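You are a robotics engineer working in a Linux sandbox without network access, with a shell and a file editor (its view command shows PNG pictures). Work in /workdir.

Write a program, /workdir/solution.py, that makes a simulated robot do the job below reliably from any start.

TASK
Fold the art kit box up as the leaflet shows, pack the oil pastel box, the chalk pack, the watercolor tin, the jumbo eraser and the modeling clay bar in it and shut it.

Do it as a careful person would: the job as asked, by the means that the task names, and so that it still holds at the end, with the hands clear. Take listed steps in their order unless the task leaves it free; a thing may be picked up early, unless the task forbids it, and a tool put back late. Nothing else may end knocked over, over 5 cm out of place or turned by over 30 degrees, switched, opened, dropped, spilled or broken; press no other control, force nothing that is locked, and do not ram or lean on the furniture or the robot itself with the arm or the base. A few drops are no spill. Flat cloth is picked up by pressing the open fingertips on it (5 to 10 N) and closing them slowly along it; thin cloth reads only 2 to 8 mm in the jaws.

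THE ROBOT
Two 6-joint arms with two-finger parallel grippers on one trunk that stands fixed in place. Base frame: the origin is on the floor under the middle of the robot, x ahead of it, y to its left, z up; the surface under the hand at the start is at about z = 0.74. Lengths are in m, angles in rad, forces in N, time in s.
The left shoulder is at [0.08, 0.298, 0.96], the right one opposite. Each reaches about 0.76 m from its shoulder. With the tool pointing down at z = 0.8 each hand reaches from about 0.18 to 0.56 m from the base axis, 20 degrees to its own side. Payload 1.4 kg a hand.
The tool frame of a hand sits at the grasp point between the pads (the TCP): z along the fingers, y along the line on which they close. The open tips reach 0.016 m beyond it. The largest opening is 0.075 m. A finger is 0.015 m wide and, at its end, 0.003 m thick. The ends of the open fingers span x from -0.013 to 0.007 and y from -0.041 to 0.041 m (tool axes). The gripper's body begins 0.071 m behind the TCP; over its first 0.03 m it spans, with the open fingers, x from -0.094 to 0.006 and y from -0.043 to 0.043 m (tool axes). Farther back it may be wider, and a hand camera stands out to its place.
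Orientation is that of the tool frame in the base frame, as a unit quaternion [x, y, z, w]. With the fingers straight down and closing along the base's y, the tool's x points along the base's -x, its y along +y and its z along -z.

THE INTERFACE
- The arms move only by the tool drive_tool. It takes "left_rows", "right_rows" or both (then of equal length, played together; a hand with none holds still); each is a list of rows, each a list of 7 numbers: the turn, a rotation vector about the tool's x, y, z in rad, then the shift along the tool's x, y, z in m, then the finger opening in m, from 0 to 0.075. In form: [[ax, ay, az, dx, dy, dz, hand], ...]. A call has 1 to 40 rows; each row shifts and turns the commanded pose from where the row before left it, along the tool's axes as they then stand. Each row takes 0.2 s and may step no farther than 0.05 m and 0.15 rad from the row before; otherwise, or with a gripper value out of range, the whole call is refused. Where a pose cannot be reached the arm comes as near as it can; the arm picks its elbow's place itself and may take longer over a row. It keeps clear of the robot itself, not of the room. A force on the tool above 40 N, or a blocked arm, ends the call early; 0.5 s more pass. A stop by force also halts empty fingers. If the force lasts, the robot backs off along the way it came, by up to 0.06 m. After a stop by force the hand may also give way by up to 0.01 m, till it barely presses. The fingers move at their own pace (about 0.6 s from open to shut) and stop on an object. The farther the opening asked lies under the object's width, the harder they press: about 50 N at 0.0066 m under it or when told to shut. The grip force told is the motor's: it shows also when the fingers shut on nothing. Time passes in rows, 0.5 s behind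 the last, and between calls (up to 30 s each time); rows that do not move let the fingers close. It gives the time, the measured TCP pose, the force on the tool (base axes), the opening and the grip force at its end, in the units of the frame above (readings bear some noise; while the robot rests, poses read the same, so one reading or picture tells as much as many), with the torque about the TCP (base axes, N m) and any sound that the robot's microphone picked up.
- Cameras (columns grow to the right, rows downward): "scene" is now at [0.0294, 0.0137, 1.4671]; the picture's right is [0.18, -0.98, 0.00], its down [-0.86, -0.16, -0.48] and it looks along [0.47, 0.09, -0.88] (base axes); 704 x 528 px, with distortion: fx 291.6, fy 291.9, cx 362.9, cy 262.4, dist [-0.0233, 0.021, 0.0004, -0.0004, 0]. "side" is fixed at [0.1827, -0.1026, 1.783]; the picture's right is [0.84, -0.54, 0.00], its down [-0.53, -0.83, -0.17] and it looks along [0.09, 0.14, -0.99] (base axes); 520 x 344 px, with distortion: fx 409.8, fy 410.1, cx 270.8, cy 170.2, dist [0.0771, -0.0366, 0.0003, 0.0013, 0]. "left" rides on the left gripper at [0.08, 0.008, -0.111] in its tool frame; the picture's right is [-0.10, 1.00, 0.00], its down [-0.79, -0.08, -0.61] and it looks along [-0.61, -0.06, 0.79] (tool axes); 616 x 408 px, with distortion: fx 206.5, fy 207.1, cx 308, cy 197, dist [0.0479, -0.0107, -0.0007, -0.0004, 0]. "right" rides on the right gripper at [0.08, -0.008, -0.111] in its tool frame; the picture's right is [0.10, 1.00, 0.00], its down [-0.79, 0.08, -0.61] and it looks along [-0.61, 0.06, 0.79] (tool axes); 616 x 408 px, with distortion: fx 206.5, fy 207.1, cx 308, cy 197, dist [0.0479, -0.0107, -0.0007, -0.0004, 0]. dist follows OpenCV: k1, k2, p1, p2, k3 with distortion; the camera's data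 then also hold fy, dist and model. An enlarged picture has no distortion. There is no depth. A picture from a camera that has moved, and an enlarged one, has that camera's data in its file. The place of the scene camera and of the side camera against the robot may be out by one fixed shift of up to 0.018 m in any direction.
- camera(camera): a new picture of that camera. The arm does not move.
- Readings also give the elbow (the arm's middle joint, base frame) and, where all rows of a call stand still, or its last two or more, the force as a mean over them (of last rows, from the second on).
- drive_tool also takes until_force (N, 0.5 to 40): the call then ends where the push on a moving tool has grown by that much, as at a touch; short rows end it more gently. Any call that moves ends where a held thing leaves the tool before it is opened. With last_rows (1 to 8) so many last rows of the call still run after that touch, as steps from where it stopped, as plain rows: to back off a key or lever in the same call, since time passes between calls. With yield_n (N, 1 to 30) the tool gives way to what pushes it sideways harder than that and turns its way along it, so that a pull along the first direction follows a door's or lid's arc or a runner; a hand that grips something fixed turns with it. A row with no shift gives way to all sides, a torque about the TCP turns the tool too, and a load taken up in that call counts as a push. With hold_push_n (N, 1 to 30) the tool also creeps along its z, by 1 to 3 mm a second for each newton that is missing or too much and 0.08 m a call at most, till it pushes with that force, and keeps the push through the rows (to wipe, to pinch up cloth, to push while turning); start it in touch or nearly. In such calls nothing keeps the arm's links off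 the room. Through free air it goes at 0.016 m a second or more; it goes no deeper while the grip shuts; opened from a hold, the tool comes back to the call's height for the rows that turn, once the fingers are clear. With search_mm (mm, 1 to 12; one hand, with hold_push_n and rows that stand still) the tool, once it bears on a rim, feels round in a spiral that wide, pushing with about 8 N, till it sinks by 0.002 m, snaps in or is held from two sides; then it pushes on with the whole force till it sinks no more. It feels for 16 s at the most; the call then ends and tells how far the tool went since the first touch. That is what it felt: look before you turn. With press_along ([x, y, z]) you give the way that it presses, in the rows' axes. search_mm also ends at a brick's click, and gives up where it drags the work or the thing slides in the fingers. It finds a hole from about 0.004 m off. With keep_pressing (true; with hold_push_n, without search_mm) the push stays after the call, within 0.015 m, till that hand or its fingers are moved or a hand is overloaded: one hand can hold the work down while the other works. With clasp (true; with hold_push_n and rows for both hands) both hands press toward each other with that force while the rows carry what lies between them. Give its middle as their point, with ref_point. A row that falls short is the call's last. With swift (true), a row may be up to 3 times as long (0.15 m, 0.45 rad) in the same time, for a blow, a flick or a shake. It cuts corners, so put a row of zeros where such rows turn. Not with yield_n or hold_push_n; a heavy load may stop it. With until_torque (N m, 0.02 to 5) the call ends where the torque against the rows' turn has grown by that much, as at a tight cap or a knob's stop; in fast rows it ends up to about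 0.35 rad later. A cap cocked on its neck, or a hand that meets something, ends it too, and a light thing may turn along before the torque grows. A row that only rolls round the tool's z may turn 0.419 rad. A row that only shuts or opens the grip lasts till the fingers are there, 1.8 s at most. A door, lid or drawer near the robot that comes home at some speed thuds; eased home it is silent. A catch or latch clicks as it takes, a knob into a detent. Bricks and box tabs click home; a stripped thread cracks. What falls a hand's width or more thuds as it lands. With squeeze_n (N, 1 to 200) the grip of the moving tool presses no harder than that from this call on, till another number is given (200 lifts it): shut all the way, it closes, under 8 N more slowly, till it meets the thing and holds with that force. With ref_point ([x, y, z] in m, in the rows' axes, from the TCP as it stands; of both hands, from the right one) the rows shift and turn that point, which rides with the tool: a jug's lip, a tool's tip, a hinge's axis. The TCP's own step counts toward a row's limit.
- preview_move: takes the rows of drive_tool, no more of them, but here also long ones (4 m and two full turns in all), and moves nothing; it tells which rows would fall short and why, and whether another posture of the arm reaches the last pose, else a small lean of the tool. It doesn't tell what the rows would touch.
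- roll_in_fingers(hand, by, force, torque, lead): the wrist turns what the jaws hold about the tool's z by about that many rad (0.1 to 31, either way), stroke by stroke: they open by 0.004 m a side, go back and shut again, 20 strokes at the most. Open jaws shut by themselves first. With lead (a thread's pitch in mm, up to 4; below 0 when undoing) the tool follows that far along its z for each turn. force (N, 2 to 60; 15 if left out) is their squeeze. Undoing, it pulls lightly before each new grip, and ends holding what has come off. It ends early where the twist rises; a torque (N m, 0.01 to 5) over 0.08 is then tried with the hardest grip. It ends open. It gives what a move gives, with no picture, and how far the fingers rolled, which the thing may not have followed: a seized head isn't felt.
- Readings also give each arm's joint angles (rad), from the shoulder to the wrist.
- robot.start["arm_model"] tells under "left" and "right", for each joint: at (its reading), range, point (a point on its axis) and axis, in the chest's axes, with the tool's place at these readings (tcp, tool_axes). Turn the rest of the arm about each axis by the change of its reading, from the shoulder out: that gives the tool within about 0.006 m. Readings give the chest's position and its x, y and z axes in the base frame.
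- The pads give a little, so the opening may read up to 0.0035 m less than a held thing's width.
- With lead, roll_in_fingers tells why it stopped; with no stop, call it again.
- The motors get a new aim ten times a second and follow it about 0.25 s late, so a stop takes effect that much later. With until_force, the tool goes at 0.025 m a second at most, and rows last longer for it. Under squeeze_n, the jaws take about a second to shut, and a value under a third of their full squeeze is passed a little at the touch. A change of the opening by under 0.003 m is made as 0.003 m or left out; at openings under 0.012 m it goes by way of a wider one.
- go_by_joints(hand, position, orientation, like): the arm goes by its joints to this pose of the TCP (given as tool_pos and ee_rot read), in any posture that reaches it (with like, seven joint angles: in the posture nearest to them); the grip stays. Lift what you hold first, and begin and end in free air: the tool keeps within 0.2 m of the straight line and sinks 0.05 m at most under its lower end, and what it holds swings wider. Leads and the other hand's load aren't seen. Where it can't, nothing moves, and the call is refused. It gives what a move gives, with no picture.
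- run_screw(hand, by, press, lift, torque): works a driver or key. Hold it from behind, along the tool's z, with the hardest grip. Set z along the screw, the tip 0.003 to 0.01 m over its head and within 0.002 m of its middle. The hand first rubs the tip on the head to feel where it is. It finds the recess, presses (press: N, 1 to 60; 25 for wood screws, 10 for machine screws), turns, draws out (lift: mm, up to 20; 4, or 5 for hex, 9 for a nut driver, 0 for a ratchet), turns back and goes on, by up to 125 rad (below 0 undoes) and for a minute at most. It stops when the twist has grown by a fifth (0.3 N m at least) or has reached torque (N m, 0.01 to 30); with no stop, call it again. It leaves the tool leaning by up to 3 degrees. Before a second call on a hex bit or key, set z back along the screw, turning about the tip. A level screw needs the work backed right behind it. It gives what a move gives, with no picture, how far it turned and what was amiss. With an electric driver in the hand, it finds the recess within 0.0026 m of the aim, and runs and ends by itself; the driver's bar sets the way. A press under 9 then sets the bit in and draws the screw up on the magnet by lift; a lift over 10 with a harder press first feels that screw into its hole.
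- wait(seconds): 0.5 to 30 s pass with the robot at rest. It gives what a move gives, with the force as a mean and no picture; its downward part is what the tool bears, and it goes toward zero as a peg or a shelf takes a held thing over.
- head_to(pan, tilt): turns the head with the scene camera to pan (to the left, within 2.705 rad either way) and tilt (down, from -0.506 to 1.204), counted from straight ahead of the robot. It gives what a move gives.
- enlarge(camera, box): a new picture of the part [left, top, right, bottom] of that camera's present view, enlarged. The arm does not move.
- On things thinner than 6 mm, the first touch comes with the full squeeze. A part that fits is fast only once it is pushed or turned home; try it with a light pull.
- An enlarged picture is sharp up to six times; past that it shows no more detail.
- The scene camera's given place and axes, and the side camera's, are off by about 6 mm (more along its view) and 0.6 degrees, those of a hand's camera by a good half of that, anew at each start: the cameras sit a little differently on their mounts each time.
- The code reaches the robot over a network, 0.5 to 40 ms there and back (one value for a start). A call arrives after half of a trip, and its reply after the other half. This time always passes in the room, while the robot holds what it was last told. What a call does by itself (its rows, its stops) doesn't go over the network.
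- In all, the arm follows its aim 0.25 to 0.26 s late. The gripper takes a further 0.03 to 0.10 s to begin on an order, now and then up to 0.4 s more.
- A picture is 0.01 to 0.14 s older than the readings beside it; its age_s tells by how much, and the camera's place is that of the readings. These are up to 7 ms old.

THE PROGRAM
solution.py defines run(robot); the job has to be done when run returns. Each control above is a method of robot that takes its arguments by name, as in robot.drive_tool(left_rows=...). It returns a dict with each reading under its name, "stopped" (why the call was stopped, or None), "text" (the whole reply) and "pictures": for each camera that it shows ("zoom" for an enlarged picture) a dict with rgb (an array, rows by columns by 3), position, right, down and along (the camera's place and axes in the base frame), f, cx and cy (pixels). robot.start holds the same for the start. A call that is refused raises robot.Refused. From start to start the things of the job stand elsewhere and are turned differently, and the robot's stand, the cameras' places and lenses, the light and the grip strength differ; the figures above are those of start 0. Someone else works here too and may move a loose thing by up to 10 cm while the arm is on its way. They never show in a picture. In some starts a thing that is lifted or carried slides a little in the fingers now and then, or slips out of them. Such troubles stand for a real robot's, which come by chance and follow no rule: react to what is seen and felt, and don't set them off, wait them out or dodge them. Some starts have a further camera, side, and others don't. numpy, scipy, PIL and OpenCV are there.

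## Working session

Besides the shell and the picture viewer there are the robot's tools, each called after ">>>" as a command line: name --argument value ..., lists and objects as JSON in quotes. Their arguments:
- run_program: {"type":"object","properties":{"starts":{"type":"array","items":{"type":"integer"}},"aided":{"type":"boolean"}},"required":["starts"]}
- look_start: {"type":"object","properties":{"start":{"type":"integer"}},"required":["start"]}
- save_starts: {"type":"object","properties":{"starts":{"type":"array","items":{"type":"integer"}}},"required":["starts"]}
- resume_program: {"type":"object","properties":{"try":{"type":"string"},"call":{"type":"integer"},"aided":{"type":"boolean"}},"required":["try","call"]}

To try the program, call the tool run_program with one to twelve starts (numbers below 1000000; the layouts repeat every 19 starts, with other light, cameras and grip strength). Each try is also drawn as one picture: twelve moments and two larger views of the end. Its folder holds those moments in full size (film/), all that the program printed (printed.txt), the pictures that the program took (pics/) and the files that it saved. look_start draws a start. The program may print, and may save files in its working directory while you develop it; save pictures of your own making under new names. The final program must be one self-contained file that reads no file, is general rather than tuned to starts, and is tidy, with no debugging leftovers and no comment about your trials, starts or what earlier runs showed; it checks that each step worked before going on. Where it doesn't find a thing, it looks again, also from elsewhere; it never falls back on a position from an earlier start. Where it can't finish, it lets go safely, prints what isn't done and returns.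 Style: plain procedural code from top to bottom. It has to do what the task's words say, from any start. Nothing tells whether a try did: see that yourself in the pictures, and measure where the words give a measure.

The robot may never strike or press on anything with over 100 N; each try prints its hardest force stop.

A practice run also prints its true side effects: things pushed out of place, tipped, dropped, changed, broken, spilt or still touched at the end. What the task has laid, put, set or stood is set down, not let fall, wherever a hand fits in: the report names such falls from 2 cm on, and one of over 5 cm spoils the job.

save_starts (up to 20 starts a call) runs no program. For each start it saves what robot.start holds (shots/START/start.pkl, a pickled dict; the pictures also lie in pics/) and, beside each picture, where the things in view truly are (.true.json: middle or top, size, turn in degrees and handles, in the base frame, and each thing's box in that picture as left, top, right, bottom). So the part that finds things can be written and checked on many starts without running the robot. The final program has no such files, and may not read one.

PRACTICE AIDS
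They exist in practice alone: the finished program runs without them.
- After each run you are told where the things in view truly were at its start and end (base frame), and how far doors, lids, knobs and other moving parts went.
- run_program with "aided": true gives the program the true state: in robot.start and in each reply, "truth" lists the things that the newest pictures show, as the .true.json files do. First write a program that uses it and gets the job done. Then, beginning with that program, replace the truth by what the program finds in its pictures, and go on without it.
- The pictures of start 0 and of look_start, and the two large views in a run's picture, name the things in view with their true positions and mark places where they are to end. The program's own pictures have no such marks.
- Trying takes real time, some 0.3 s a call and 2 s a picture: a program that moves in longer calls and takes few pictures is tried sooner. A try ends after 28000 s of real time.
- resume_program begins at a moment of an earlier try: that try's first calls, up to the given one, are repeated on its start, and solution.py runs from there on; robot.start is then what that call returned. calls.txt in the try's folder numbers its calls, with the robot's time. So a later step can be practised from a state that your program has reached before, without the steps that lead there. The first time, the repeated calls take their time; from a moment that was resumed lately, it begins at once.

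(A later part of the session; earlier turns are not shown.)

```bash
cd /workdir; cat src/f_pack.py src/g_main.py src/z_dev.py src/x8.py src/x15.py
```

```text
# ---------------------------------------------------------------- sliding things over the table

def drag(spots, shift, push):
    """Press the shut fingers on one of these spots and draw what lies under them along by `shift` (box frame)."""
    ways, cloud = [], box_cloud(S['angles'])
    for hand in HANDS:
        options = holds(hand, spots, -push * Z, cloud)
        for k in range(0, len(options['cost']), len(options['cost']) // 120 + 1):
            spot, R = options['spot'][k] + S['floor'][hand] * Z, options['R'][k]
            pull = push * (0.4 * unit(shift) - Z)
            ways.append((options['cost'][k], hand, dict(
                near=[stop(spot + 14 * Z, R)], land=[stop(spot + z * Z, R) for z in (9, 6.5, 4, 1.5, -1)],
                pull=[stop(spot, R, force=-push * Z), stop(spot, R, force=pull), stop(spot + shift, R, force=pull)],
                leave=[stop(spot + shift, R, force=-push * Z), stop(spot + shift, R), stop(spot + shift + 15 * Z, R)])))
    _, hand, way, _ = reachable(ways)[0]
    travel({hand: way['near'][0], OTHER[hand]: parked(OTHER[hand])})
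    rehearse({hand: way['land'] + way['pull']})
    move(hand, *way['land'], *way['pull'], *way['leave'], step=8)


def carry_box(goal):
    """Take the box by a side wall and slide it to this place."""
    shifts = [between(S['box'], goal, t) @ np.linalg.inv(S['box']) for t in np.linspace(0, 1.08, 6)]

    def stops(hand, side, along, v, slant):
        point = on_panel(side, ((SIDE_U + 29) * (1 if side == 'far' else -1), v)) + S['floor'][hand] * Z
        grip = stop(point, axes(swing(slant, -Z, -along), swing(slant, along, -Z)))
        way = [dict(grip, T=shift @ grip['T']) for shift in shifts]
        return dict(near=[raised(grip, 45, 40)], take=[raised(grip, 0, 40)] + [grip] * 4, slide=way,
                    leave=[raised(way[-1], 0, 30)] * 3 + [raised(way[-1], 45, 30)])

    def with_lid(cost, hand, stops, c):
        ends = np.array([c[0, 1], carry(np.linalg.inv(shifts[-1]), c[0, -2])])
        return cost + 200 * max(0.015 - (lid.query(ends)[0] - RADII).min(), 0)

    lid = box_cloud(S['angles'], names=('lid', 'flap', 'far wing', 'near wing'))
    ways = reachable([(abs(slant - 10) / 20 + abs(v) / 40, hand, stops(hand, side, along, v, slant))
                      for side in ('far', 'near') if S['angles'][side] > 70 for hand in HANDS
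                      for along in (V, -V) for v in (-20, 0, 20) for slant in (-10, 0, 10, 20, 30)])
    _, hand, way, _ = min(ways, key=lambda way: with_lid(*way))
    travel({hand: way['near'][0], OTHER[hand]: parked(OTHER[hand])})
    rehearse({hand: way['take'] + way['slide']})
    move(hand, *way['take'], *way['slide'], *way['leave'], step=15)


def has_wall():
    return max(S['angles']['far'], S['angles']['near']) > 70


def move_box(goal):
    if has_wall():
        carry_box(goal)
    else:
        drag([(u, v, CARD, np.hypot(u, v + 70) / 80) for u in (-40, 0) for v in (-70, -30, 10)], in_box(goal[:3, 3]), 8)
    S['box'] = goal


def place_costs(places, best):
    """How unfit these places (x, y, degrees) are for the box: off the best one, or too near the other things."""
    boxes = pose(turn(2, np.radians(places[:, 2])), places * [1, 1, 0] + TABLE * Z)
    rim = carry(frames_for(angle_row())[RIM_PANEL], RIM)[::3]
    points = carry(boxes[:, None], rim / 1000)
    costs = np.linalg.norm((places - best) / [0.025, 0.04, 10], axis=1) + 200 * np.maximum(0.015 - leaflet_gap(points).min(1), 0)
    if S['supplies']:
        mat = np.concatenate([carry(T, grid(span(0.07, 0.02), span(0.02, 0.02), [0])) for T in S['supplies'].values()])
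        gaps = cKDTree(mat[:, :2]).query(points[:, rim[:, 2] < 40, :2], distance_upper_bound=0.05)[0].min(1)
        costs += 200 * np.maximum((0.03 if S['angles']['top'] < 25 else 0.015) - gaps, 0) + 15 * (gaps < 0.01)
    return boxes, costs


def best_plan(planner, names, best, moves):
    """The plan for folding one of these creases, and the place where the box should lie for it."""
    here = S['box']
    now = np.array([*here[:2, 3], np.degrees(np.arctan2(here[1, 0], here[0, 0]))])
    places = np.r_[[now], grid(np.arange(max(0.33, S['first x'] - 0.09), 0.47, 0.0125), np.arange(-0.26, -0.06, 0.02),
                               np.arange(-36, 13, 4.) if has_wall() else now[2:])]
    boxes, costs = place_costs(places, best)
    costs[1:] += (1.5 if has_wall() else 5) + 2 * moves + whim(len(costs) - 1) - S['failures']
    found, tried = (np.inf,), []
    for k in np.argsort(costs):
        if costs[k] + 1.5 > found[0] or len(tried) >= (10 if found[0] < np.inf else 40):
            break
        if k == 0 or all(np.abs((places[k] - other) / [0.02, 0.03, 7]).max() > 1 for other in tried):
            tried.append(places[k])
            S['box'] = boxes[k]
            for name in names:
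                with suppress(Trouble):
                    plan = planner(name)
                    found = min(found, (costs[k] + plan['cost'], plan, boxes[k] if k else None), key=lambda f: f[0])
                    if plan['cost'] < 2.5:
                        break
    S['box'] = here
    if len(found) == 1:
        raise NoPosture('no posture found')
    return found[1:]


# ---------------------------------------------------------------- packing

MAT = 5.0
# Length, width and height; hue and its leeway; range of saturation; the squeeze that it takes; its place and way in the box.
SUPPLIES = {
    'chalk pack': dict(size=(85, 44, 21), hue=(130, 45), saturation=(0.12, 1), squeeze=12, slot=(38, -15), way=U),
    'watercolor tin': dict(size=(100, 40, 17), hue=(222, 22), saturation=(0.24, 1), squeeze=12, slot=(36, 38), way=U),
    'modeling clay bar': dict(size=(75, 28, 20), hue=(32, 24), saturation=(0.42, 1), squeeze=6, slot=(22, -62), way=U),
    'oil pastel box': dict(size=(90, 50, 18), hue=(288, 48), saturation=(0.15, 1), squeeze=12, slot=(-58, -28), way=V),
    'jumbo eraser': dict(size=(62, 26, 18), hue=(352, 30), saturation=(0.1, 0.66), squeeze=6, slot=(-56, 45), way=U)}


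def likeness(view, name):
    """How much each pixel looks like a thing's colour, or like white print or glare on it."""
    def disc(mm):
        return cv2.getStructuringElement(cv2.MORPH_ELLIPSE, (int(mm * view['scale']) | 1,) * 2)

    hue, saturation, value = cv2.split(cv2.cvtColor(view['rgb'].astype(np.float32), cv2.COLOR_RGB2HSV))
    (middle, leeway), (least, most) = SUPPLIES[name]['hue'], SUPPLIES[name]['saturation']
    like = np.prod(np.clip([3 - 3 * np.abs((hue - middle + 180) % 360 - 180) / leeway, (saturation - least) / 0.1,
                            (most - saturation) / 0.1 + 1, (saturation * value - 12) / 12], 0, 1), 0)
    like = cv2.morphologyEx(like, cv2.MORPH_OPEN, disc(1.5))
    pale = np.clip((value * (1 - saturation) - 150) / 60, 0, 0.7)
    return cv2.morphologyEx(np.maximum(like, np.minimum(pale, cv2.dilate(like, disc(12)))), cv2.MORPH_CLOSE, disc(15))


def spot_supply(view, name, around, reach):
    """The pose (x along its length) of this thing near a point of the room, or None: a patch of its colour
    and shape, with white print on it and nothing gaudy around it."""
    half = np.array(SUPPLIES[name]['size']) / 2000
    origin = pose(np.eye(3), [*around[:2], TABLE + MAT / 1000 + half[2]])
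    like, white, gaudy = likeness(view, name), view['rgb'].min(2).astype(float), np.ptp(view['rgb'], axis=2).astype(float)
    sharp = cv2.GaussianBlur(like, (0, 0), 1.2 * view['scale'])
    ends, sides = (grid([-1, 1], [-0.7, -0.25, 0.25, 0.7])[:, k] for k in ([0, 1], [1, 0]))

    def ring(mm, level):
        return np.c_[np.r_[ends, sides] * half[:2] + mm / 1000 * np.trunc(np.r_[ends, sides]), np.full(16, level * half[2])]

    def seen(image, rows, *points):
        spots = pixels(view, carry(slid(origin, rows)[:, None], np.concatenate(points)), view['eye'])
        return np.where(((spots > 0) & (spots < image.shape[::-1])).all(-1), sample(image, spots), 0.4)

    def fit(rows):
        like = seen(sharp, rows, ring(-9, 1), ring(-2.5, 1), ring(2.5, 1), ring(2.5, -1)).reshape(-1, 4, 4, 4)
        steps = like[:, :2].mean((1, 3)) - like[:, 2:].min(1).mean(2)
        return (steps.mean(1) + np.minimum(steps.min(1), 0.5)) / 1.5

    places = span(1000 * reach, 5)
    rows = grid(places, places, [0])
    plan = seen(sharp, rows, [half * Z]).reshape(len(places), -1)
    blobs = gaussian_filter(plan, 95 * half[0]) - 0.7 * gaussian_filter(plan, 190 * half[0])
    rows = rows[np.argsort(-(blobs * (blobs == maximum_filter(blobs, 7))).ravel())[:7]]
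    for steps in (grid(span(12, 6), span(12, 6), span(84, 12)), *[k * grid(*[span(2, 1)] * 3) for k in (3, 2, 1)]):
        rows = np.array([best_of(row + steps, fit) for row in rows])
    lettering = np.diff(np.percentile(seen(white, rows, grid(span(0.8, 0.1), span(0.8, 0.2), [1]) * half), [30, 92], 1), axis=0)[0]
    beside = seen(gaudy, rows, ring(5, 1), ring(5, -1)).reshape(-1, 2, 4, 4).min(1).mean(2).max(1)
    merits = fit(rows) - np.maximum(50 - lettering, 0) / 150 - np.maximum(beside - 45, 0) / 100 - np.hypot(*rows.T[:2]) / 2500
    k = merits.argmax()
    return slid(origin, rows[k]) if merits[k] > 0.55 else None


def find_supplies(names, elsewhere):
    """Look for these things with the head's camera and, if need be, with the left hand's from several sides."""
    def search(view, around, reach):
        for name in set(names) - set(found):
            T = spot_supply(view, name, S['supplies'][name][:3, 3] if name in S['supplies'] else around, reach)
            found.update({} if T is None else {name: T})

    found, around = {}, np.array([0.42, 0.2, TABLE])
    search(take_view('scene', around + grid([-0.27, 0.3], [-0.45, 0.3], [0])), around, 0.32)
    if len(found) >= 2:
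        around = np.median([T[:3, 3] for T in found.values()], 0)
    for x in (0.22, 0.4, 0.6) * elsewhere:
        if len(found) < len(names):
            area = grid([x - 0.06, x, x + 0.06], around[1] + span(0.1, 0.05), [TABLE])
            tips = grid([0.25, 0.33, 0.41, 0.49], [around[1], around[1] + 0.08], [TABLE + 0.15])
            with suppress(Trouble):
                travel({'left': view_stops('left', tips, area, 1)[0]})
                search(take_view('left', np.r_[area - 0.06 * (U + V), area + 0.06 * (U + V)]), area.mean(0), 0.2)
    S['supplies'].update(found)
    return found


def lies_in_box(name):
    length, width, _ = SUPPLIES[name]['size']
    corners = in_box(carry(S['supplies'][name], grid([-length, length], [-width, width], [0]) / 2000))
    return np.all(np.abs(corners[:, :2]) < [SIDE_U + 2, FRONT_V + 2])


def packing_stops(hand, name, middle, length, slot, slant, lean):
    """Take a thing (its middle's place under it, the way of its length) across its width and set it on its slot."""
    width = SUPPLIES[name]['size'][1]

    def at(foot, along, w, up=0, leaning=0, press=0):
        down = swing(leaning, swing(slant, -Z, -along), np.cross(Z, along))
        low = 4 + abs(np.sin(np.radians(leaning))) * width / 2
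        return stop(foot + (low + up + S['floor'][hand]) * Z, axes(down, swing(slant, along, -Z)), w, -press * Z)

    place, wide = np.array([*SUPPLIES[name]['slot'], CARD]), min(width + 22, 75)
    over = [at(middle, length, 0, 80), at(place, slot, 0, 80)]
    q = np.linspace(*[joints_for(hand, p['T']) for p in over], 12)[1:-1]
    across = [dict(over[0], T=pose(turn(2, np.arctan2(*T[1::-1, 1]) - np.arctan2(*over[0]['T'][1::-1, 1]))
                                   @ over[0]['T'][:3, :3], [*T[:2, 3], over[0]['T'][2, 3]])) for T in tool_at(hand, q)]
    return dict(near=[at(middle, length, 75, 45, lean)], down=[at(middle, length, wide, 30, lean), at(middle, length, wide, 0, lean)],
                grip=[at(middle, length, 0, 0, lean)], lift=[at(middle, length, 0, 15, lean), over[0]],
                across=across + over[1:], lower=[at(place, slot, 0, 8)], land=[at(place, slot, 0, -2), at(place, slot, 0, -2, press=2)],
                leave=[at(place, slot, width + 5, -1)] * 4 + [at(place, slot, width + 5, 25), at(place, slot, width + 5, 66)])


def packing_way(name):
    """The hand and its way for packing a thing; an awkward one only when drawing the thing nearer has failed."""
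    T = np.linalg.inv(S['box']) @ S['supplies'][name]
    middle = T[:3, 3] * [1000, 1000, 0] + MAT * Z
    leans = np.degrees(np.arcsin(span(10, 5) / SUPPLIES[name]['size'][1]))
    cost, hand, way, _ = reachable([(slant / 30 + abs(lean) / 5 + (hand == 'right'), hand,
                                     packing_stops(hand, name, middle, a * T[:3, 0], b * SUPPLIES[name]['way'], slant, lean))
                                    for hand in HANDS for a in (1, -1) for b in (1, -1) for slant in (0, 10, 20, 28)
                                    for lean in leans])[0]
    if cost > 2.5 + 2 * S['failures']:
        raise NoPosture(f'the {name} is hard to reach')
    return hand, way


def pack(name):
    """Go over a thing, look at it closely, take it and set it in the box."""
    hand, way = packing_way(name)
    for _ in range(3):
        if distance(S['aim'][hand]['T'], way['near'][0]['T'])[0] > 0.01:
            travel({hand: way['near'][0], OTHER[hand]: parked(OTHER[hand])})
        before = S['supplies'][name]
        T = spot_supply(take_view(hand, carry(before, grid([-0.08, 0.07], [-0.1, 0.1], [0]))), name, before[:3, 3], 0.13)
        if T is None and name not in S['missed']:
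            S['missed'].add(name)
            raise Trouble(f'the {name} is not where it was')
        if T is None:
            break
        S['supplies'][name] = T
        hand, way = packing_way(name)
        if np.all(np.array(distance(S['aim'][hand]['T'], way['near'][0]['T'])) < [0.02, 0.25]):
            break
    rehearse({hand: [p for stage in ('near', 'down', 'lift', 'across', 'land') for p in way[stage]]})
    move(hand, *way['near'], *way['down'], step=10)
    move(hand, *way['grip'], rest=7, squeeze_n=SUPPLIES[name]['squeeze'])
    if abs(1000 * S['reading'][hand + '_gripper_width'] - SUPPLIES[name]['size'][1]) > 10:
        raise Trouble(f'no hold on the {name}')
    move(hand, *way['lift'], *way['across'], *way['lower'], holding=True, step=20)
    move(hand, *way['land'], holding=True, step=3)
    if S['reading'][hand + '_gripper_width'] < 0.012:
        raise Trouble(f'the {name} has slipped out')
    if fingertip(hand)[2] > 35:
        move(hand, *way['across'][::-1], *way['lift'][::-1], *way['grip'], holding=True, step=12)
        raise Trouble(f'something is in the way of the {name}')
    move(hand, *way['leave'], step=12, squeeze_n=200)
    S['supplies'][name] = S['box'] @ pose(axes(Z, SUPPLIES[name]['way']), np.array([*SUPPLIES[name]['slot'], CARD]) / 1000)
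    S['packed'].add(name)


def draw_in(name):
    """Draw a thing that lies too far off, or too near the stand, toward the middle of the left hand's reach."""
    T = S['supplies'][name]
    way = T[:3, 1] * np.sign(T[0, 1] * (0.4 - T[0, 3])) @ S['box'][:3, :3]
    top = in_box(T[:3, 3]) * [1, 1, 0] + (MAT + SUPPLIES[name]['size'][2]) * Z
    drag([(*(top + d * SUPPLIES[name]['size'][1] * way), 3 * d) for d in (0, 0.2, 0.35)],
         np.clip(1300 * abs(T[0, 3] - 0.4) - 150, 60, 140) * way, 6)


# ---------------------------------------------------------------- the job

FOLDING_PLACE, PACKING_PLACE = (0.405, -0.1, -8), (0.42, -0.08, -26)      # where the arms reach best: x, y, degrees
TIME_ALLOWED = 1500


def fold(least, planner, place):
    """Work on these creases till each is seen to keep its least angle."""
    moves = 0
    for tries_left in range(9 + 3 * len(least), -1, -1):
        names = [name for name in least if S['angles'][name] < least[name]]
        if not names:
            return
        if not tries_left or S['reading']['time'] > TIME_ALLOWED:
            raise Trouble('could not fold ' + ', '.join(names))
        before, moved, expected, goal = S['angles'], ['back', 'lid'] * int(S['angles']['lid'] > 9), {}, None
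        try:
            plan, goal = best_plan(planner, names, place, moves)
            if goal is None:
                moved += list(plan['after'])
                plan['action'](**plan)
                expected = plan['after']
            else:
                move_box(goal)
        except Trouble:
            let_go()
        look(moved, expected)
        moves = 0 if goal is None else moves + 1
        if any(S['angles'][name] > before[name] + 3 for name in expected):
            S['failures'] = 0
        elif moves != 1:
            S['failures'] += 1


def pack_supplies():
    """Pack what is not yet in the box, the things within reach first, till all are seen inside."""
    for tries_left in range(12, -1, -1):
        seen = find_supplies(set(SUPPLIES) - S['packed'], True) | find_supplies(S['packed'], False)
        S['packed'] = S['packed'] - set(seen) | set(filter(lies_in_box, seen))
        loose = [name for name in SUPPLIES if name not in S['packed']]
        if not loose:
            return
        if not tries_left or S['reading']['time'] > TIME_ALLOWED:
            raise Trouble('could not pack the ' + ', '.join(loose))
        before, out_of_reach = len(S['packed']), []
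        try:
            for name in filter(seen.__contains__, sorted(loose, key=S['missed'].__contains__)):
                try:
                    pack(name)
                except NoPosture:
                    out_of_reach.append(name)
            if out_of_reach:
                draw_in(min(out_of_reach, key=lambda name: abs(S['supplies'][name][0, 3] - 0.4)))
        except Trouble:
            let_go()
        S['failures'] = 0 if len(S['packed']) > before else S['failures'] + 0.5
        look()


def shut_box():
    """Shut the lid, and see that it is still shut a while later."""
    fold({'lid': 74}, plan_shut, PACKING_PLACE)
    call('wait', seconds=8)
    look(['back', 'lid'])
    fold({'lid': 74}, plan_shut, PACKING_PLACE)


STEPS = [
    ('find the blank', calibrate),
    ('find the supplies', find_supplies, SUPPLIES, False),
    ('fold the sides up', fold, {'far': 76, 'near': 76}, plan_side, FOLDING_PLACE),
    ('fold the ears in', fold, dict.fromkeys(('far front', 'near back', 'near front', 'far back'), 55), plan_ear, FOLDING_PLACE),
    ('fold the front wall over and latch it', fold, {'inner': 80}, plan_front, FOLDING_PLACE),
    ('lift the lid', fold, {'back': 13}, plan_back, FOLDING_PLACE),
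    ('fold the back wall up', fold, {'back': 34}, plan_back, PACKING_PLACE),
    ('fold the wings in', fold, {'far wing': 84, 'near wing': 84}, plan_wing, PACKING_PLACE),
    ('fold the flap in', fold, {'flap': 48}, plan_flap, PACKING_PLACE),
    ('pack the supplies', pack_supplies),
    ('shut the box', shut_box)]


def run(robot):
    begin(robot)
    for k, (_, action, *arguments) in enumerate(STEPS):
        try:
            action(*arguments)
        except Trouble as trouble:
            print(f'Stopped: {trouble}. Not done: ' + '; '.join(step[0] for step in STEPS[k:]) + '.')
            let_go()
            with suppress(Trouble):
                park()
            return
    print('The box is folded, packed and shut.')

# ================================================================ DEV ONLY
import pickle, time, copy, base64, zlib
RESUME = None
np.set_printoptions(precision=3, suppress=True, linewidth=200)
LOG = []; _out = []
def print(*a):
    _out.append(' '.join(str(x) for x in a)); open('out.txt', 'w').write('\n'.join(_out) + '\n')
NAMES = {'left side': 'far', 'right side': 'near', 'left front ear': 'far front', 'right front ear': 'near front', 'left back ear': 'far back',
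         'right back ear': 'near back', 'front wall': 'front', 'wall top': 'top', 'inner wall': 'inner', 'back wall': 'back', 'lid': 'lid',
         'left lid wing': 'far wing', 'right lid wing': 'near wing', 'lid flap': 'flap'}
TRUTH = {}; TRUE = {n: 0 for n in NAMES.values()}
def note(name, r, kw):
    for t in r.get('truth') or []:
        n = t['name'].replace('art kit box ', ''); TRUTH[n] = t
        if n in NAMES and not S.get('mock'): TRUE[NAMES[n]] = t['now']
    LOG.append(dict(real=time.time(), name=name, kw=kw, told={h: T.copy() for h, T in S.get('told', {}).items()}, r={k: v for k, v in r.items() if k != 'pictures'}))
    odd = [l for l in r.get('text', '').split('\n') if any(w in l for w in ('sound', 'click', 'thud', 'heard', 'out of reach', 'left the tool'))]
    if odd and name != 'start': print('   !', len(LOG) - 1, [l[:150] for l in odd])
_call = call
def snapshot(): return copy.deepcopy({k: v for k, v in S.items() if k not in ('robot', 'reading', 'scene', 'side', 'spy')})
def call(name, **kw):
    if name == 'preview_move': return _call(name, **kw)
    LOG[-1]['S'] = snapshot(); LOG[-1]['TRUE'] = dict(TRUE)
    if S['reading']['time'] > LIMIT: raise SystemError('time cap')
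    r = _call(name, **kw); note(name, r, kw); return r
LIMIT = 1600
VIEWS = []
_take_view = take_view
def take_view(camera, points):
    v = _take_view(camera, points); r = LOG[-1]['r']
    VIEWS.append(dict({k: x for k, x in v.items() if k not in ('light', 'rgb')}, png=cv2.imencode('.png', v['rgb'])[1], log=len(LOG) - 1))
    return v
def true_box():
    if 'mockbox' in S: return S['mockbox']
    t = TRUTH['art kit box']; a = [np.radians(t['yaw'] - 180)]
    T = {t['name'].replace('art kit box ', ''): t for t in LOG[-1]['r'].get('truth') or []}
    if 'right side' in T: a.append(np.arctan2(-T['right side']['axis'][0], T['right side']['axis'][1]))
    if 'front wall' in T: a.append(np.arctan2(T['front wall']['axis'][1], T['front wall']['axis'][0]))
    return pose(turn(2, np.angle(np.exp(1j * np.array(a)).sum())), [*t['centre'][:2], 0.74])
def true_look(cam='side'):
    call('camera', camera=cam); S['box'] = true_box(); S['angles'] = dict(TRUE)
def felt(h):
    q = joints_for(h, read_pose(h)); tau = STIFFNESS * (joints_for(h, S['told'][h]) - q - LAG * S['slip'][h])
    pts, ax, T = chain(h, q); J = np.cross(ax, carry(T, S['aim'][h]['at']) - pts); W = 1 / (STIFFNESS * LAG)
    return S['box'][:3, :3].T @ np.linalg.lstsq(J * W[:, None], tau * W, rcond=None)[0]
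def ints(a): return '[' + ' '.join(f'{x:.0f}' for x in a) + ']'
def st(tag, hands=HANDS):
    r = S['reading']; s = f"{len(LOG)-1} {tag}"
    for h in hands:
        d = S['aim'][h]; c = in_box(carry(d['T'], d['at']))
        if np.abs(c[:2]).max() < 380 and c[2] < 180 or len(hands) == 1:
            s += f" |{h[0]} {ints(fingertip(h))} e{ints(fingertip(h) - c)} F{ints(felt(h))} w{r[h + '_gripper_width'] * 1000:.0f}"
    T = {t['name'].replace('art kit box ', ''): t for t in LOG[-1]['r'].get('truth') or []}; b = T.get('art kit box')
    if b and hands: s += f" |box {ints(in_box(b['centre']))} {b['yaw'] - 180:.0f} {b['tilt']}"
    seen = S.setdefault('seen', {}); ch = {n: a for n, a in TRUE.items() if abs(a - seen.get(n, 0)) > 0.9}; seen.update(ch)
    print(s, ' '.join(f"{n.replace(' ', '_')}={a:.0f}" for n, a in ch.items()))
def bp():
    P = true_box(); return f"box {P[0,3]:.3f} {P[1,3]:.3f} {np.degrees(np.arctan2(P[1,0], P[0,0])):.0f} " + ' '.join(f"{n.replace(' ', '_')}={a:.0f}" for n, a in TRUE.items() if abs(a) > 0.9)
def resync(h):
    start_from_reading(h); C = S['told'][h]
    call('go_by_joints', hand=h, position=C[:3, 3].tolist(), orientation=Rotation.from_matrix(C[:3, :3]).as_quat().tolist(), like=np.insert(joints_for(h, C), 2, 0).tolist())
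def dev_begin(robot):
    note('start', robot.start, {})
    if RESUME:
        state, true = pickle.loads(zlib.decompress(base64.b64decode(RESUME))); S.update(dict(match=0.8, failures=0, adrift=False, missed=set(), skew=dict.fromkeys(HANDS, np.eye(4)), dice=np.random.default_rng(0)) | state, robot=robot); TRUE.update(true); call('wait', seconds=0.5) if 0 else None
        S['reading'] = robot.start if 'left_tool_pos' in robot.start else robot.wait(seconds=0.5)
    else: begin(robot)
def project(p, P):
    d = np.asarray(P, float) - p['position']; z = d @ p['along']; x = d @ p['right'] / z; y = d @ p['down'] / z
    return np.stack([p['cx'] + p['f'] * x, p['cy'] + p.get('fy', p['f']) * y], -1)
def zoom(cam, P=(0, 0, 20), half=0.2):
    p = S.get(cam) if cam == 'side' or cam == 'scene' else None
    p = S[cam] = p or call('camera', camera=cam)['pictures'][cam]; P = in_room(P); u, v = project(p, P)
    w = half * p['f'] / ((P - p['position']) @ p['along']); H, W = p['rgb'].shape[:2]; h = w * H / W
    u = np.clip(u, w, W - w); v = np.clip(v, h, H - h)
    return call('enlarge', camera=cam, box=[int(u - w), int(v - h), int(u + w), int(v + h)])
def run(robot):
    dev_begin(robot)
    try: main()
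    except Trouble as e: print('TROUBLE', len(LOG) - 1, e)
    except Exception:
        import traceback; print('CRASH', traceback.format_exc()[-900:])
    save(); print('end t', S['reading']['time'])
    if TRUTH: print(bp(), where())
def where():
    return {n.split()[-2]: ints(np.array(t['centre'][:2]) * 1000) for n, t in TRUTH.items() if n in SUPPLIES or n in ('art kit box', 'supplies mat')}
def item_error(name):
    if name not in TRUTH: return ''
    t = TRUTH[name]; T = S['supplies'][name]; g = S['box'][:2, 3] - true_box()[:2, 3]
    return f"err {ints(1000 * (T[:2, 3] - t['centre'][:2] - g))} {(np.degrees(np.arctan2(T[1, 0], T[0, 0])) - t['yaw'] + 90) % 180 - 90:.0f}"
_look = look
def look(names=(), expected={}):
    t0 = time.time(); old = dict(S['angles']); oldbox = S['box']; n = len(VIEWS)
    try: _look(names, expected)
    except Trouble:
        if not TRUTH: raise
        print('LOOK FAILED')
    LOOKS.append(dict(views=(n, len(VIEWS)), old=old, names=names, expected=expected, oldbox=oldbox, box=S['box'], angles=dict(S['angles']), true=dict(TRUE), truebox=true_box() if TRUTH else None, gauge=S.get('gauge')))
    B = S['box']; s = f"look {len(LOOKS) - 1} @{len(LOG) - 1} m{S.get('match', 0):.2f} {B[0,3]:.3f} {B[1,3]:.3f} {np.degrees(np.arctan2(B[1,0], B[0,0])):.0f} "
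    s += ' '.join(f"{n.replace(' ', '_')}={a:.0f}" + (f"({TRUE[n]:.0f})" if TRUTH else '') for n, a in S['angles'].items() if n != 'floor' and (abs(a - old[n]) > 5 or n in expected or TRUTH and abs(a - TRUE[n]) > 5))
    if TRUTH:
        d = np.linalg.inv(S['gauge'] @ true_box()) @ B; s += f" | err {ints(d[:2, 3] * 1000)} {np.degrees(d[1, 0]):.1f}"
        if CRUTCH:
            bad = {n: a for n, a in TRUE.items() if abs(a - S['angles'][n]) > CRUTCH}; S['angles'].update(bad)
            if bad or np.abs(d[:2, 3]).max() > 0.008: s += ' CRUTCH'; S['box'] = S['gauge'] @ true_box()
    print(s)
LOOKS = []; CRUTCH = 0
_calibrate = calibrate
def calibrate():
    _calibrate(); print('calibrated t', S['reading']['time'], 'leaflet', S['leaflet'][:2, 3], round(np.degrees(S['leaflet'][1, 0])))
    if TRUTH:
        S['gauge'] = S['box'] @ np.linalg.inv(true_box()); print(where(), 'gauge', ints(1000 * (S['box'] - true_box())[:2, 3]))
_find = find_supplies
def find_supplies(names, elsewhere):
    found = _find(names, elsewhere); print('found', len(LOG) - 1, {n.split()[-2]: ints(1000 * T[:2, 3]) + item_error(n) for n, T in found.items()}, 'missing', set(names) - set(found)); return found
def save():
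    LOG[-1]['S'] = snapshot(); LOG[-1]['TRUE'] = dict(TRUE)
    for n, x in (('log', LOG), ('views', VIEWS), ('looks', LOOKS)): pickle.dump(x, open(n + '.pkl', 'wb'))

import sys
_go = go
def go(paths, *a, **k):
    f = sys._getframe(1)
    if f.f_code.co_name == 'move': f = f.f_back
    try: _go(paths, *a, **k)
    finally:
        if f.f_code.co_name not in ('travel', 'press_on'):
            L = f.f_locals; stops = L.get('stops') if isinstance(L.get('stops'), dict) else L.get('way') or L.get('right') or {}
            tag = [n for n, path in stops.items() if any(p is q[-1] for p in path for q in paths.values())]
            if tag != ['land'] or f.f_code.co_name == 'pack':
                if tag != ['leave'] or f.f_code.co_name != 'make_stroke': st(tag[-1] if tag else 'off' if f.f_code.co_name == 'make_stroke' else f.f_code.co_name)
_best_plan = best_plan
def best_plan(planner, names, best, moves):
    t = time.process_time(); p, goal = _best_plan(planner, names, best, moves)
    print('==', S['reading']['time'], names[0], p['after'] if goal is None else f"move {goal[0,3]:.3f} {goal[1,3]:.3f} {np.degrees(np.arctan2(goal[1,0], goal[0,0])):.0f}", f'{time.process_time() - t:.0f}s')
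    if goal is None and 'stops' in p:
        T = p['stops']['near'][0]['T']
        print('plan', round(p['cost'], 2), p['hand'], ints(in_box(carry(T, TIP))), (S['box'][:3, :3].T @ T[:3, [0, 2]]).T.round(2).tolist(), p['spot'], p['R'][:, [0, 2]].T.round(2).tolist())
    return p, goal
_let_go = let_go
def let_go(): print('trouble:', len(LOG) - 1, sys.exc_info()[1]); _let_go()
_pack = pack
def pack(name):
    print('==', S['reading']['time'], 'pack', name)
    try: _pack(name)
    except NoPosture as e: print('  no posture', e); raise
_draw_in = draw_in
def draw_in(name): print('==', S['reading']['time'], 'draw in', name); _draw_in(name)
_packing_way = packing_way
def packing_way(name): print('way', name, ints(1000 * S['supplies'][name][:2, 3]), item_error(name)); return _packing_way(name)
_rehearse = rehearse
def rehearse(*parts):
    try: _rehearse(*parts)
    except Trouble as e: print('rehearsal', sys._getframe(1).f_code.co_name, str(e)[:150]); raise
def job(steps=None):
    for k, (_, action, *arguments) in enumerate(STEPS):
        if k >= S.get('stage', 0) and (steps is None or k in steps):
            S['stage'] = k; globals()[action.__name__](*arguments)
def main():
    job(); print('DONE')
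def main():
    global TIME_ALLOWED, LIMIT
    TIME_ALLOWED = 400; LIMIT = 640
    try: job([0, 1, 2])
    except Trouble as e: print('TROUBLE', e)
    TIME_ALLOWED = 570
    job([9]); print('DONE')
```

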